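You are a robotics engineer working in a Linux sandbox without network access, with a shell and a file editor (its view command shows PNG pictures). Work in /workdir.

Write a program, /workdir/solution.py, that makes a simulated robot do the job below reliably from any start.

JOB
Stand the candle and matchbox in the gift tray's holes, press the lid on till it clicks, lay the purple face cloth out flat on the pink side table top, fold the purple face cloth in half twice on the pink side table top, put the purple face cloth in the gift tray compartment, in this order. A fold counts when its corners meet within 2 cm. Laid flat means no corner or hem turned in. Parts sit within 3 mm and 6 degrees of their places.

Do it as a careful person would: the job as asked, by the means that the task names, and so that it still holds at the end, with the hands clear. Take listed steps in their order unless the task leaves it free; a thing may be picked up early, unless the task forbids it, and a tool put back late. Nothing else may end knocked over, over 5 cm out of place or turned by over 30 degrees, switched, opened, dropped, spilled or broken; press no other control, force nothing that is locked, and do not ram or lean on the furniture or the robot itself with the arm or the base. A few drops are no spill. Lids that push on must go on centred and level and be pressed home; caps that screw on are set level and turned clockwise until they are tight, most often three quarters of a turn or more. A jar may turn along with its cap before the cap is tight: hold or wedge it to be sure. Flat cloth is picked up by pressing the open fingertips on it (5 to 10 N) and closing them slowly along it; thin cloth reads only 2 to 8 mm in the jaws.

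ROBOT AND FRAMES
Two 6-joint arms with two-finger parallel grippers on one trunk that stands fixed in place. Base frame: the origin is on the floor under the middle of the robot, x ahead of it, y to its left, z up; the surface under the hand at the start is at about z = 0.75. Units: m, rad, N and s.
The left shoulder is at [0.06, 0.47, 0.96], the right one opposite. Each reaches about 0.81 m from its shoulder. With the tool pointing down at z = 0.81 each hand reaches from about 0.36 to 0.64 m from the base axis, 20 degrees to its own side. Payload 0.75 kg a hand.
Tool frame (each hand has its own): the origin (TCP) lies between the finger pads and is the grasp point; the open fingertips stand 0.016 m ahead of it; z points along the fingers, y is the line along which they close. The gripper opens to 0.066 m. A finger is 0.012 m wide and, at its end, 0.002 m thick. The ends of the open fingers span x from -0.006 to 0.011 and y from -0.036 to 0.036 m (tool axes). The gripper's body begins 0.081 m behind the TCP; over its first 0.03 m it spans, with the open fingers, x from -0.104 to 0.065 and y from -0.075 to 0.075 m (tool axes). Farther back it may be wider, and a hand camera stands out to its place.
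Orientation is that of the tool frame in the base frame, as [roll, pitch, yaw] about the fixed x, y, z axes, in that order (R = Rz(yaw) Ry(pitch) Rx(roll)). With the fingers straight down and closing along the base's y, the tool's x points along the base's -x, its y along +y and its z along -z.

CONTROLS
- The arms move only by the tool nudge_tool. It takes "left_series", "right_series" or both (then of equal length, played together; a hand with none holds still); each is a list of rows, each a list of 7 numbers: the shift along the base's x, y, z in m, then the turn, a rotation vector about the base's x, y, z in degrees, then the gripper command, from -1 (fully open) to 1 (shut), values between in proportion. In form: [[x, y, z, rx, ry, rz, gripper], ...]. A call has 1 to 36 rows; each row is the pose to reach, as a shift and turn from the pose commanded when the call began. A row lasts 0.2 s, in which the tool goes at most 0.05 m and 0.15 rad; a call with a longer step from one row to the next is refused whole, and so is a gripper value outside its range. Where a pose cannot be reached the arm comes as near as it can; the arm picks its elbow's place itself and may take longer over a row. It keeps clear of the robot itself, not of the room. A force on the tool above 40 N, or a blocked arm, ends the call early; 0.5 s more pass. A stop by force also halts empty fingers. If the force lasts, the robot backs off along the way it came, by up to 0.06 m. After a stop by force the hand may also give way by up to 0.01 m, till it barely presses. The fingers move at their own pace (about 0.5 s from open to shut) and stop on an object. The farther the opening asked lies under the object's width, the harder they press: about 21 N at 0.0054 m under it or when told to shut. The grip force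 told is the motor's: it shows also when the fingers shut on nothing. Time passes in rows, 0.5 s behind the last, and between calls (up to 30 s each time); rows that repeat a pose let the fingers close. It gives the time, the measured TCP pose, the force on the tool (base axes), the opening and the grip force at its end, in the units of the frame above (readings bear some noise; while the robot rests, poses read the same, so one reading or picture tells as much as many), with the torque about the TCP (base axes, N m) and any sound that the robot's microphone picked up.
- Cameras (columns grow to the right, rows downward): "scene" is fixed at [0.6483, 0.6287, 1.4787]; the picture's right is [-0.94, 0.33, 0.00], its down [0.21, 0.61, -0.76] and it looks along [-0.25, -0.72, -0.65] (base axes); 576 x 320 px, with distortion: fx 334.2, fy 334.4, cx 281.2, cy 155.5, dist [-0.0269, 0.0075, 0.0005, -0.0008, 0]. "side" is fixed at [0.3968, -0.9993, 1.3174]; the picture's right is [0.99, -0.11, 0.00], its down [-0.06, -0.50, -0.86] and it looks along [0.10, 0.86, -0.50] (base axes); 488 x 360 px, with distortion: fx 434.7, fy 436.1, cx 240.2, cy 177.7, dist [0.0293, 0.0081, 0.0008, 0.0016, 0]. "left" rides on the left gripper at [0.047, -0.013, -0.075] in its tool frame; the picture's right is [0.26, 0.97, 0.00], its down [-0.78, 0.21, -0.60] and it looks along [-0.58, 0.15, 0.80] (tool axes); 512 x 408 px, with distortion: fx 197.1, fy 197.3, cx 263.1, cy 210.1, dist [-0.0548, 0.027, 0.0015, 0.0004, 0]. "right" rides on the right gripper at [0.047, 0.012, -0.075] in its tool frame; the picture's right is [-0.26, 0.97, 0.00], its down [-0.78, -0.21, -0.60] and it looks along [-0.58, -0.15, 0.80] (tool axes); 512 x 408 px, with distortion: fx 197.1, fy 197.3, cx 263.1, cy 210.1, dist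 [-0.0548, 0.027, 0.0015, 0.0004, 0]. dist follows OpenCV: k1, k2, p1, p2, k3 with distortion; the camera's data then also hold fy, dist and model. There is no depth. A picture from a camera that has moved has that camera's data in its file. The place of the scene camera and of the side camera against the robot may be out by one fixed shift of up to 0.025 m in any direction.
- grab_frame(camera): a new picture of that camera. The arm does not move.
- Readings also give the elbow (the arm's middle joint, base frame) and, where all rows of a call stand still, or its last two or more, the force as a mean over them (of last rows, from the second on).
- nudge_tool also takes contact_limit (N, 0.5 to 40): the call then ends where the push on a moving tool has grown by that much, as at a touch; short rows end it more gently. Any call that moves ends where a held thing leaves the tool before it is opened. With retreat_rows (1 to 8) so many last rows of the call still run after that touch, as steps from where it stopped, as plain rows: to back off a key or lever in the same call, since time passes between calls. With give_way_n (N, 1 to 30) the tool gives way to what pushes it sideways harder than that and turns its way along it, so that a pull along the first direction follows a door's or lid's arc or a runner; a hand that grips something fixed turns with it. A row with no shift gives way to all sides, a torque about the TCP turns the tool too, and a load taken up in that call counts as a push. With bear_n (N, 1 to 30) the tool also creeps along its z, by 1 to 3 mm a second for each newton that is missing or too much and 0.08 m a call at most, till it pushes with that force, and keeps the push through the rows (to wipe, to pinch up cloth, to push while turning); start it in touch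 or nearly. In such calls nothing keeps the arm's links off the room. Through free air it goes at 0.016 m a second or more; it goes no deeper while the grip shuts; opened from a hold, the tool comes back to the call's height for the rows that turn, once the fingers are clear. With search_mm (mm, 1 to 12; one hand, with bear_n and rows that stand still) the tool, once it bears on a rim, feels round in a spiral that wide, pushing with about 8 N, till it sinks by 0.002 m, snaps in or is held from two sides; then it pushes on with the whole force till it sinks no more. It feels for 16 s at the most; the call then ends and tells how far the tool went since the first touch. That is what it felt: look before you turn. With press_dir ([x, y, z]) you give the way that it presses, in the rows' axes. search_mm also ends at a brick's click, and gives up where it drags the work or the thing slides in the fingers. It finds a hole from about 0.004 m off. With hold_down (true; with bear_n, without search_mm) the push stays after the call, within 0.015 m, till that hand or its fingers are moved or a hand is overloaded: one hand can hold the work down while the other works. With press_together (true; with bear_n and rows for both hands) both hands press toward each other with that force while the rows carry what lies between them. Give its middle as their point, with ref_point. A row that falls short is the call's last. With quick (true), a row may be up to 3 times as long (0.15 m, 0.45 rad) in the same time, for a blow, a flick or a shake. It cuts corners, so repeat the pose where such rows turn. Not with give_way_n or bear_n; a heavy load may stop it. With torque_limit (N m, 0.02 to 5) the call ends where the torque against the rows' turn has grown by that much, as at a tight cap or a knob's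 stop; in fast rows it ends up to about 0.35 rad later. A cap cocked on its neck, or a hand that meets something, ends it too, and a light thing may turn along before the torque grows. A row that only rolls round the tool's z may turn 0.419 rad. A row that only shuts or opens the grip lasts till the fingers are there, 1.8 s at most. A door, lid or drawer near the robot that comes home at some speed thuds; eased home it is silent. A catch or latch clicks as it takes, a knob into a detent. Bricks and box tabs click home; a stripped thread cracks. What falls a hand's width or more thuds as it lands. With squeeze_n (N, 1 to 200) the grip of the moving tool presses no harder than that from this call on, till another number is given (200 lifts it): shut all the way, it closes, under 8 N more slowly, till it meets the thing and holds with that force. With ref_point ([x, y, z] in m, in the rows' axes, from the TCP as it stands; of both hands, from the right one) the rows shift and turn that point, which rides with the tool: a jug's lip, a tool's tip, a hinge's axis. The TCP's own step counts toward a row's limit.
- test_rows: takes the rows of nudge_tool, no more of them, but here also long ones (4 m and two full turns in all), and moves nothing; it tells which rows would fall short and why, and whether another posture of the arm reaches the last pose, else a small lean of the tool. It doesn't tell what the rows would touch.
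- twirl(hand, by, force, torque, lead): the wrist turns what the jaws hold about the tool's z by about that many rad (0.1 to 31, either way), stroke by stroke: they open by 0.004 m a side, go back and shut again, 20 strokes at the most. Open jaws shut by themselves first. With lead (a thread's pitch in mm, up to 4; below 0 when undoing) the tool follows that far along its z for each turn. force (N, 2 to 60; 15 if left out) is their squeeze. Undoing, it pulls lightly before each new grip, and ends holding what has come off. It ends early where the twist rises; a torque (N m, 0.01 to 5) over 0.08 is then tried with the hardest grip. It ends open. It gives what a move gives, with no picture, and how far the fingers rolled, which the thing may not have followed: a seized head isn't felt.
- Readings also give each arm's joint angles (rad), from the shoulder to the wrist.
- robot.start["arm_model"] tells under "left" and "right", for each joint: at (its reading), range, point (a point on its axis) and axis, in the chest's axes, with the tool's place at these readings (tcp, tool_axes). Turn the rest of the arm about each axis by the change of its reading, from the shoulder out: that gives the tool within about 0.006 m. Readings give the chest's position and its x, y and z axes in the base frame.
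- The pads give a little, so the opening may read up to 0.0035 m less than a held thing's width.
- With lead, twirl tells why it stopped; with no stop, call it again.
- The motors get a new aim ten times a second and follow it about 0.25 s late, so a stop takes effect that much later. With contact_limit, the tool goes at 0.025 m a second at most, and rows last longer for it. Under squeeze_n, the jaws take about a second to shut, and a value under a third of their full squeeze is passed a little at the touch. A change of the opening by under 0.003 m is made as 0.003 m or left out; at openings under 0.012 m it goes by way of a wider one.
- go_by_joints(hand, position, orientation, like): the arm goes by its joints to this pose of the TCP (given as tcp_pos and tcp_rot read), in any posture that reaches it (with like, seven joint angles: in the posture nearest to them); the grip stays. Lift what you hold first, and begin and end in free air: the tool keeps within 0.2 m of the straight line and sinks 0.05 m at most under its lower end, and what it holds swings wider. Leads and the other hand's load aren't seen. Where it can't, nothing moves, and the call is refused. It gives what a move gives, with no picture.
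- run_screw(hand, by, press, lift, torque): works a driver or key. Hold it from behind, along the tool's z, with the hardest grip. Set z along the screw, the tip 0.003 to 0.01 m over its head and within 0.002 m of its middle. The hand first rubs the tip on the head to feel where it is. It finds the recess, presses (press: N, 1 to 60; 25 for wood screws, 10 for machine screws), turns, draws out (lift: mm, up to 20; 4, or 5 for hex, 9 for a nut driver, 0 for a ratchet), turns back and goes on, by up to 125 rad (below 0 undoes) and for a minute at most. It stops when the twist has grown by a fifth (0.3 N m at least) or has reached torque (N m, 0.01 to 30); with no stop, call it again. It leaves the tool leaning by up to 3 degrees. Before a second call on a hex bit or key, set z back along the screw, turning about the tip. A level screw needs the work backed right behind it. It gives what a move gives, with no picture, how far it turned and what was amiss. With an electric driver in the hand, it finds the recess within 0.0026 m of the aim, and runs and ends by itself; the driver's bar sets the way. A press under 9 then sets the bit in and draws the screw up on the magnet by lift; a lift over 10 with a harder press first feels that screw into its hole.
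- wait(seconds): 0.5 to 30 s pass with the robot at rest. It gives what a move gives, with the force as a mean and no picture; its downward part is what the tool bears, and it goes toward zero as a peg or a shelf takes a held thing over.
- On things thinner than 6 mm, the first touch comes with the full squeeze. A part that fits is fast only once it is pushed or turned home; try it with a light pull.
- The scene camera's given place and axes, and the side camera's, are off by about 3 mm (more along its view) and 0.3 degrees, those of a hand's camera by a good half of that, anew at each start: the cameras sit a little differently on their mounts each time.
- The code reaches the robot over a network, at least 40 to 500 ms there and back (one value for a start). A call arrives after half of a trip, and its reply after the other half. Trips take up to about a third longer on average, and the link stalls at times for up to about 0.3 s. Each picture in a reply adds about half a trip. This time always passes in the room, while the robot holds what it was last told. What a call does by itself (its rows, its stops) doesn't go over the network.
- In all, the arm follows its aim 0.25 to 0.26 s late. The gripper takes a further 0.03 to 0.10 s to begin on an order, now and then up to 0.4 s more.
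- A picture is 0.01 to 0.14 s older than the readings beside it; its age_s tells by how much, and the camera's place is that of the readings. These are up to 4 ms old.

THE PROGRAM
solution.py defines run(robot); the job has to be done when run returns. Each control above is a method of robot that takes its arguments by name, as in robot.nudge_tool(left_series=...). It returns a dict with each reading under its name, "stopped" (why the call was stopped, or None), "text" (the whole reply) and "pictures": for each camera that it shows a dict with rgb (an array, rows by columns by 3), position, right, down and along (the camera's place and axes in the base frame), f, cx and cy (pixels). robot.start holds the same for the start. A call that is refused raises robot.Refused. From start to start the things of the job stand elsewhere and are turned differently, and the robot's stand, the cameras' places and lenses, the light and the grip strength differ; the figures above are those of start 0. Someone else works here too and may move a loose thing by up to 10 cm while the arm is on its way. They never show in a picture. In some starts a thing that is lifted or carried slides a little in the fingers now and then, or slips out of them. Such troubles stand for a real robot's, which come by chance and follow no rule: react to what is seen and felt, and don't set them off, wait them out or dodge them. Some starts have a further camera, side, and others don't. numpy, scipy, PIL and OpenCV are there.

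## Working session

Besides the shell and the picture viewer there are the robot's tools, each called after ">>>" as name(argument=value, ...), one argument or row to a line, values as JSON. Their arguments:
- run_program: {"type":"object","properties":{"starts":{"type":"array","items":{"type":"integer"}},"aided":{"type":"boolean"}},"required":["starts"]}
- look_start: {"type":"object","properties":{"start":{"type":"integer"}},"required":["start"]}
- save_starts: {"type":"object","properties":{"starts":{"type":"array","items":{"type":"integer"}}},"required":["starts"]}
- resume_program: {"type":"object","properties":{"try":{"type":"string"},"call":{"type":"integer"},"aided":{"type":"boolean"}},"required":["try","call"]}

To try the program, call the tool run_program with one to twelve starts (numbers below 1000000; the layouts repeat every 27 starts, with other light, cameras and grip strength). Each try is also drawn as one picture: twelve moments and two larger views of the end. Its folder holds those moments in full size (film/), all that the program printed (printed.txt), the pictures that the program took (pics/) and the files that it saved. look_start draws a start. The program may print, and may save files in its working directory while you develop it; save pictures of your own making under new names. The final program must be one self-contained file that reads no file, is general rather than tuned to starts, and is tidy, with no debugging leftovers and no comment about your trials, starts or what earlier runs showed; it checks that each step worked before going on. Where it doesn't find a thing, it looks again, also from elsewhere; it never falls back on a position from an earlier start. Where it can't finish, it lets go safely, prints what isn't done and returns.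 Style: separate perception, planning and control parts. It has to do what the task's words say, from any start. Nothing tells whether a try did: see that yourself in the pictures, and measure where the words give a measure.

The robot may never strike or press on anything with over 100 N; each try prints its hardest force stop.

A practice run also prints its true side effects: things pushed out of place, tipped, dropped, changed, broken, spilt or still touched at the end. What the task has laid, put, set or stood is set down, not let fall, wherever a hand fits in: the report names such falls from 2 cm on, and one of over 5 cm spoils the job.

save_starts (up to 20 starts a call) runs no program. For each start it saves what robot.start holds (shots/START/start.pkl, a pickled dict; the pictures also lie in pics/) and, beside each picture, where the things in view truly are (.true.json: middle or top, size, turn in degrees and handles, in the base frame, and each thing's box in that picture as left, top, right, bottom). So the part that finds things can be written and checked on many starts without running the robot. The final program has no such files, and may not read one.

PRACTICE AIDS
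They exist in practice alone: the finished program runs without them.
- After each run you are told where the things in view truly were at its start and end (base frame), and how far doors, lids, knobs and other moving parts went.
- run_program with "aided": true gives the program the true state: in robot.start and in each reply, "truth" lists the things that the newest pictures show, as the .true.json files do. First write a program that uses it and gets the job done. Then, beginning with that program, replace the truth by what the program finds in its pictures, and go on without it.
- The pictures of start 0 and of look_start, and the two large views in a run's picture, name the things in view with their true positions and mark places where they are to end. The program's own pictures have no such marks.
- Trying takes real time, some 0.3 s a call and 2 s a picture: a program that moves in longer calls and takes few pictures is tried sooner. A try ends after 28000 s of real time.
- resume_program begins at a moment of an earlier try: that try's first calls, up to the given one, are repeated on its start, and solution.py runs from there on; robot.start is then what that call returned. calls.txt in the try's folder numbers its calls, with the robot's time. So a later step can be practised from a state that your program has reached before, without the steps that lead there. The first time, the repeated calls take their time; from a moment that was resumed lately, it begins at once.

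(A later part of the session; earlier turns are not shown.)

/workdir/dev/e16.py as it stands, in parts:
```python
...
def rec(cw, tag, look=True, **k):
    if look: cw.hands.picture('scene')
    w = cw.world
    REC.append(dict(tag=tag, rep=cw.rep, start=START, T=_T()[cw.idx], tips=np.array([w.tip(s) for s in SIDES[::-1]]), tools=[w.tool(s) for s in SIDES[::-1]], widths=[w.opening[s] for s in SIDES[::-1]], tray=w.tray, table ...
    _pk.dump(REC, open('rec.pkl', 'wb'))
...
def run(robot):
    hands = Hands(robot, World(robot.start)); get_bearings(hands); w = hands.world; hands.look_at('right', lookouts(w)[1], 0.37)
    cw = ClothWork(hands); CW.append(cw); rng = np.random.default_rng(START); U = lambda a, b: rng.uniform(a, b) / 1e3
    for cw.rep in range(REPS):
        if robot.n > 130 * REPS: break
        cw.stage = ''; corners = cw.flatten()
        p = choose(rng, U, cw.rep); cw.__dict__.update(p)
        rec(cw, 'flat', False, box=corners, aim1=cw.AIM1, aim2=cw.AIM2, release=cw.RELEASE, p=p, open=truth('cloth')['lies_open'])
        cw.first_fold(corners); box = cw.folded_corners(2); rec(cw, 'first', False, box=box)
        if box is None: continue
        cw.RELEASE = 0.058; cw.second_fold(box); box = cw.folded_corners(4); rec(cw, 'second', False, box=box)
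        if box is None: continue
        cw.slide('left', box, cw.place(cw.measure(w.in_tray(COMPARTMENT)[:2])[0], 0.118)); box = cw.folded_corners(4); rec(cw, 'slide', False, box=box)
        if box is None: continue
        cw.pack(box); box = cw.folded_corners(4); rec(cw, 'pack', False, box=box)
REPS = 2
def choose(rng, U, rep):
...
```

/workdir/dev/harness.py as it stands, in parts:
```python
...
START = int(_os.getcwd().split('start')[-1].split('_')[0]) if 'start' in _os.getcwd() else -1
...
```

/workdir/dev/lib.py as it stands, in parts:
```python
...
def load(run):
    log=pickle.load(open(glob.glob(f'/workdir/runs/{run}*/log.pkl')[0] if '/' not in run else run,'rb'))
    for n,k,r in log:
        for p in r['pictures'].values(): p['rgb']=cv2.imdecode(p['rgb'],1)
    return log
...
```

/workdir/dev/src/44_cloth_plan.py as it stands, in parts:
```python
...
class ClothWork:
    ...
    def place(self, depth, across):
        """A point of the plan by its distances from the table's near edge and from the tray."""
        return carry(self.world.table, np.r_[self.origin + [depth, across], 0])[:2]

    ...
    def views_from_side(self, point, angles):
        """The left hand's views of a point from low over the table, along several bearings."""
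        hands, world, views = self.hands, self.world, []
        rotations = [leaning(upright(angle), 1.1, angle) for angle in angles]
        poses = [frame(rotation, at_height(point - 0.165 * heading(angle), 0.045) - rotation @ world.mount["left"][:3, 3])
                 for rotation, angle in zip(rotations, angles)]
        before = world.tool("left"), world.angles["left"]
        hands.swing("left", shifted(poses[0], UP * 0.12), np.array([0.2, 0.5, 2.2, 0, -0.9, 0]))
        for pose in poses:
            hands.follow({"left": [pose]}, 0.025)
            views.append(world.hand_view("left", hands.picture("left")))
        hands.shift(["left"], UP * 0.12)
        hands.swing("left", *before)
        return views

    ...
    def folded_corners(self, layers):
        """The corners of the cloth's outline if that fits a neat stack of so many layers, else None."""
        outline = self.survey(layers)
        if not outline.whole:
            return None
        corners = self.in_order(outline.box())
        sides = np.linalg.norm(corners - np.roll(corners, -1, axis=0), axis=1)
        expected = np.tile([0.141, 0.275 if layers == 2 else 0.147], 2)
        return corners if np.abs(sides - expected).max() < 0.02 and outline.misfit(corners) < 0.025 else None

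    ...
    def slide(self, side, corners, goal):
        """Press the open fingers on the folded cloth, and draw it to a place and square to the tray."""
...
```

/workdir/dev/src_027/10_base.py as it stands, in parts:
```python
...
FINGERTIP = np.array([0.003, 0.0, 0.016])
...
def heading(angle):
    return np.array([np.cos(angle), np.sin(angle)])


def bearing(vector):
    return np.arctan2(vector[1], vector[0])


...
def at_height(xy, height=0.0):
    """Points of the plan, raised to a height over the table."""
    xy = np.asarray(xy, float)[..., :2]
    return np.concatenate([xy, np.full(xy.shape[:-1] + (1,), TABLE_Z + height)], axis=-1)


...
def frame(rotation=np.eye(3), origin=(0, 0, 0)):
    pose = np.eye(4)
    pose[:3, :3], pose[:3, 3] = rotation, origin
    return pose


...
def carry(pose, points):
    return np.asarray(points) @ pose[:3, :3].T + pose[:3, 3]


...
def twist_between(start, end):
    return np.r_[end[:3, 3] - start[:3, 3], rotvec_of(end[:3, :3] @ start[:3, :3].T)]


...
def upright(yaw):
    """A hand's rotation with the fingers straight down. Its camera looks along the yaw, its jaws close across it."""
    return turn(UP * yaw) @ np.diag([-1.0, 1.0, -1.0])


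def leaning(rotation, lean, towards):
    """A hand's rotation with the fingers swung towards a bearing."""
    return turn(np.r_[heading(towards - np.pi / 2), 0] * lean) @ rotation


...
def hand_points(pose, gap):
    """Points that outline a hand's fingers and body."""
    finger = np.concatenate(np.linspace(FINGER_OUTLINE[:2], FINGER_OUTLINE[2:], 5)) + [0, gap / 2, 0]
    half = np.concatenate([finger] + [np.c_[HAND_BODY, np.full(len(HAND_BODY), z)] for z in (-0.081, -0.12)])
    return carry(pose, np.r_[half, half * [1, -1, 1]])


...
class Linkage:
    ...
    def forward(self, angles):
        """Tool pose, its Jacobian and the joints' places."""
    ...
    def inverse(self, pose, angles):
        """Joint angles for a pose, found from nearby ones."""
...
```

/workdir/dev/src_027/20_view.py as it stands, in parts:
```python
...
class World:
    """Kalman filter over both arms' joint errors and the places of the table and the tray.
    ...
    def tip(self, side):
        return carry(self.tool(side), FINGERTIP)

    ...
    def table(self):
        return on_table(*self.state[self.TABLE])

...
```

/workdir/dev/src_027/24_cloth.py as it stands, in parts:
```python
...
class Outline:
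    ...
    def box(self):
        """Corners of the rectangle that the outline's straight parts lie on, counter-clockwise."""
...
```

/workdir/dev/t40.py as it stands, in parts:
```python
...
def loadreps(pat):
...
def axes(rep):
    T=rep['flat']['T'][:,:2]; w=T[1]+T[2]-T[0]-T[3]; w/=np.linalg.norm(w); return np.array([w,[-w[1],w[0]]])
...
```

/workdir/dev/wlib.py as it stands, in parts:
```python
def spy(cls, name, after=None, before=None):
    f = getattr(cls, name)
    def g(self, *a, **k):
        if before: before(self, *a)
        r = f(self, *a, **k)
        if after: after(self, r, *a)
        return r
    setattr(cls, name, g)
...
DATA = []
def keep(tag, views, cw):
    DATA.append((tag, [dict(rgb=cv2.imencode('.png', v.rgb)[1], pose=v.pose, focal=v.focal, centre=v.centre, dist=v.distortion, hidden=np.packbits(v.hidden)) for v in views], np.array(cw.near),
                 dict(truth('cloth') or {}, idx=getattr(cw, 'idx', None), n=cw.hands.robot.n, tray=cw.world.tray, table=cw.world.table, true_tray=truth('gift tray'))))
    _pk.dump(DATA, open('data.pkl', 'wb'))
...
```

```bash
cd /workdir; cat > dev/t62.py <<'E'
import sys; sys.path.insert(0,'/workdir/dev')
from t40 import *
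np.set_printoptions(precision=0)
reps=[r for p in sys.argv[1:] for r in loadreps(p) if 'second low' in r]
f=lambda v:'['+' '.join('%3d'%round(x) for x in v)+']'
R=[]
for r in reps:
    A=axes(r).T; P=lambda tag:r[tag]['T'][:,:2]@A*1e3; tip=lambda tag:r[tag]['tips'][1,:2]@A*1e3
    c2=P('first')[2]; spot=r['second lifted']['spots'][0]@A*1e3; end=r['second aim']['ends'][0]@A*1e3
    row=[P(t)[2]-c2 for t in ('second lifted','second aim','second low','second')]
    more=[spot-P('first')[1], P('second lifted')[1]-tip('second lifted'), end-P('second aim')[2], tip('second low')-end, P('second low')[1]-tip('second low'), P('second')[1]-P('second low')[1], P('second')[1]-P('second')[2]]
    R.append(np.concatenate(row+more))
    print(r['flat']['start'],r['flat']['rep'],'c2',*map(f,row),'|',*map(f,more),'w %.1f'%(r['second lifted']['widths'][1]*1e3),'z1 %d %d'%((r['second low']['T'][1,2]-.75)*1e3,(r['second']['T'][1,2]-.75)*1e3))
print('c2: lifted aim low final | spot-c1, c1-tip lifted, end-c2(aim), tip-end, c1-tip low, c1 release, c1-c2')
R=np.array(R); print(R.mean(0)); np.set_printoptions(precision=1); print(R.std(0))
E
python3 dev/t62.py '027*' '028*'
```

```text
54 0 c2 [ -3  -6] [ -3   0] [ -3   0] [ -3   9] | [-75  43] [ 55 -39] [-69 -34] [  1  -1] [ 66 -22] [  3  55] [  1 -10] w 6.5 z1 37 29
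54 1 c2 [ -1  -2] [  1   0] [  2   1] [  6   2] | [-74  45] [ 42 -50] [-77 -33] [  3   0] [ 55 -35] [ 22  59] [ -2 -11] w 6.3 z1 40 21
55 0 c2 [ -2   4] [  0  10] [  2  13] [  5  20] | [-64  47] [ 31 -45] [-75 -36] [  3   1] [ 26 -38] [ 52  77] [  0  -6] w 6.5 z1 48 23
55 1 c2 [ -3  -1] [ -4   6] [ -1   6] [  4  11] | [-70  41] [ 46 -44] [-66 -35] [  3   0] [ 66 -25] [  8  58] [  3  -8] w 6.0 z1 26 25
56 0 c2 [ -3  -4] [ -2  -1] [ -2  -1] [  0   9] | [-73  43] [ 55 -36] [-68 -34] [  4  -2] [ 65   9] [  4  26] [  3 -11] w 6.6 z1 45 23
56 1 c2 [ -2  -8] [ -1  -7] [ -1  -7] [ -2   3] | [-72  39] [ 38 -46] [-75 -30] [  0   0] [ 46 -40] [ 22  90] [ -6  10] w 7.0 z1 37 13
57 0 c2 [ -1  -3] [ -1  -2] [  1   0] [  5   4] | [-69  35] [ 40 -45] [-68 -31] [  2   1] [ 54 -23] [ 17  53] [ -1  -6] w 6.8 z1 41 26
58 0 c2 [ -4  -3] [ -3  -1] [ -2  -1] [ -3   8] | [-66  51] [ 53 -33] [-69 -25] [  0   0] [ 61 -17] [  6  46] [ -2  -6] w 6.3 z1 47 22
58 1 c2 [ -4  -4] [ -3  -2] [ -1  -1] [ -6   5] | [-62  46] [ 41 -48] [-71 -26] [  0   1] [ 57 -36] [  2  69] [ -9   0] w 6.0 z1 33 21
59 0 c2 [ -3  -3] [ -2  -1] [ -1   1] [  3   5] | [-61  44] [ 33 -50] [-71 -22] [  2   2] [ 29 -27] [ 41  44] [ -3  -9] w 6.2 z1 51 32
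59 1 c2 [ -2  -6] [ -2  -4] [ -2  -4] [ -5   7] | [-67  39] [ 49 -42] [-69 -31] [  2   0] [ 56 -24] [  6  64] [ -2  -2] w 6.5 z1 40 22
65 0 c2 [ -2   1] [ -2   3] [ -3   3] [ -4  10] | [-61  40] [ 33 -44] [-64 -36] [  1   1] [ 33 -20] [ 15  61] [-13  -1] w 7.3 z1 49 20
54 0 c2 [ -2  -7] [ -2  -5] [ -3  -5] [ -4   5] | [-75  43] [ 45 -50] [-72 -35] [  0  -1] [ 61 -23] [ 11  58] [  2 -11] w 6.5 z1 44 23
58 0 c2 [ -3  -4] [ -1  -2] [ -2  -2] [ -4   6] | [-65  45] [ 28 -51] [-67 -26] [  1   1] [ 43 -39] [ 19  67] [ -1  -4] w 6.6 z1 44 27
59 0 c2 [ -4  -4] [ -3  -3] [ -3  -3] [ -6   8] | [-71  45] [ 51 -47] [-72 -24] [  2   1] [ 69 -27] [ -2  63] [  1   2] w 6.5 z1 34 19
65 0 c2 [  0  -2] [  0  -1] [  0  -1] [ -5  12] | [-62  50] [ 35 -45] [-69 -27] [  1  -1] [ 50 -29] [  6  91] [ -7  22] w 8.6 z1 43 19
c2: lifted aim low final | spot-c1, c1-tip lifted, end-c2(aim), tip-end, c1-tip low, c1 release, c1-c2
[ -2.  -3.  -2.  -1.  -1.  -0.  -1.   8. -68.  44.  42. -45. -70. -30.   2.   0.  52. -26.  15.  61.  -2.  -3.]
[ 1.1  2.9  1.2  4.   1.6  4.5  4.2  4.2  4.9  3.9  8.6  5.   3.3  4.5  1.2  0.9 13.1 11.4 14.  15.6  4.3  8.6]
```

```bash
cd /workdir; python3 - <<'E'
p='dev/src/44_cloth_plan.py'; s=open(p).read()
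s=s.replace("leaning(upright(angle), 1.1, angle)","leaning(upright(angle), 1.2, angle)").replace("0.165 * heading(angle), 0.045)","0.165 * heading(angle), 0.037)")
s=s.replace("np.array([0.2, 0.5, 2.2, 0, -0.9, 0])","np.array([0.5, 0.5, 2.2, 0, -0.9, 0])")
s=s.replace("expected = np.tile([0.141, 0.275 if layers == 2 else 0.147], 2)","expected = np.tile([0.137, 0.273 if layers == 2 else 0.137], 2)")
open(p,'w').write(s)
s=open('dev/e16.py').read()
s=s.replace("""        if box is None: continue
        cw.slide(""","""        if box is None: continue
        cw.slide('left', box, cw.place(0.222, 0.118)); box = cw.folded_corners(4); rec(cw, 'side', False, box=box)
        if box is None: continue
        keep('%d side' % cw.rep, cw.views_from_side(box[2], np.radians([-22, -45, -68]) + bearing(w.table[:, 0])), cw); DATA[-1][3]['box'] = box
        cw.slide(""")
s=s.replace("robot.n > 130 * REPS","robot.n > 170 * REPS - 100")
s=s[:s.index('REPS = 2')]+'''REPS = 3
def _tilt(s, pinches, ends, way, *a):
    if s.stage == 'second':
        pinches[0].pose = frame(leaning(pinches[0].pose[:3, :3], np.arcsin((s.TILT - 0.005) / 0.056), bearing(way)), pinches[0].pose[:3, 3])
spy(ClothWork, 'fold_over', before=_tilt)
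def choose(rng, U, rep):
    iron = (rep + START) % 2
    return dict(RELEASE=0.052, PACK_DEPTH=rng.choice([0.052, 0.058]), PACK_STEP=0.012, PACK_PIN=bool(rng.integers(2)), TILT=[0.005, -0.002][iron],
                AIM2=np.array([[0.0105, 0.005][iron], 0]), AIM1=np.array([[0.006, 0.008], [0.009, 0.001]]))
'''
open('/workdir/dev/e18.py','w').write(s)
E
cat > dev/t58.py <<'E'
exec(open('/workdir/dev/lib.py').read())
log=load('027_start62'); st=log[0][2]; w=World(st); L=w.linkage['left']
for corner in ([0.51,0.145],[0.56,0.145]):
  q=np.array([0.5, 0.5, 2.2, 0, -0.9, 0])
  for a,h in ((-22,0.12),(-22,0),(-45,0),(-68,0),(-68,0.12)):
    angle=np.radians(a); rotation = leaning(upright(angle), 1.2, angle)
    eye = at_height(np.array(corner) - 0.165 * heading(angle), 0.037+h)
    pose = frame(rotation, eye - rotation @ w.mount["left"][:3, 3])
    q=L.inverse(pose,q)
    P,_,J=L.forward(q)
    print(corner,a,'err %.4f'%np.linalg.norm(twist_between(P,pose)),q,'elbow',J[2],'wrist',J[4],'tip z %.3f low %.3f'%(carry(pose,FINGERTIP)[2]-0.75,hand_points(pose,0.066)[:,2].min()-0.75), 'maxx %.3f'%hand_points(pose,0.066)[:,0].max())
E
python3 dev/t58.py; python3 dev/build.py dev/wlib.py dev/e18.py
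```

```text
[0.51, 0.145] -22 err 0.0000 [ 0.8   0.23  2.28  0.67 -0.65 -0.4 ] elbow [0.15 0.38 1.24] wrist [0.27 0.25 0.99] tip z 0.164 low 0.141 maxx 0.469
[0.51, 0.145] -22 err 0.0000 [ 0.8   0.64  2.24  0.48 -0.97 -0.13] elbow [0.22 0.31 1.17] wrist [0.27 0.25 0.87] tip z 0.044 low 0.021 maxx 0.469
[0.51, 0.145] -45 err 0.0002 [ 0.46  0.64  2.25 -0.38 -0.96  0.1 ] elbow [0.26 0.37 1.17] wrist [0.33 0.34 0.88] tip z 0.044 low 0.021 maxx 0.497
[0.51, 0.145] -68 err 0.0002 [ 0.21  0.72  1.99 -1.18 -0.99  0.43] elbow [0.3  0.42 1.15] wrist [0.42 0.39 0.88] tip z 0.044 low 0.021 maxx 0.535
[0.51, 0.145] -68 err 0.0000 [ 0.21  0.38  2.02 -1.39 -0.9   0.79] elbow [0.22 0.43 1.22] wrist [0.42 0.39 1.  ] tip z 0.164 low 0.141 maxx 0.535
[0.56, 0.145] -22 err 0.0001 [ 0.7   0.31  2.14  0.56 -0.57 -0.37] elbow [0.17 0.37 1.23] wrist [0.32 0.25 0.99] tip z 0.164 low 0.141 maxx 0.519
[0.56, 0.145] -22 err 0.0000 [ 0.7   0.68  2.1   0.39 -0.86 -0.14] elbow [0.24 0.32 1.16] wrist [0.32 0.25 0.87] tip z 0.044 low 0.021 maxx 0.519
[0.56, 0.145] -45 err 0.0000 [ 0.39  0.69  2.07 -0.49 -0.85  0.19] elbow [0.28 0.38 1.15] wrist [0.38 0.34 0.87] tip z 0.044 low 0.021 maxx 0.547
[0.56, 0.145] -68 err 0.0000 [ 0.19  0.8   1.77 -1.29 -0.95  0.59] elbow [0.31 0.42 1.13] wrist [0.47 0.39 0.88] tip z 0.044 low 0.021 maxx 0.585
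[0.56, 0.145] -68 err 0.0000 [ 0.19  0.5   1.81 -1.48 -0.9   0.92] elbow [0.25 0.43 1.2 ] wrist [0.47 0.39 1.  ] tip z 0.164 low 0.141 maxx 0.585
2127 lines
```

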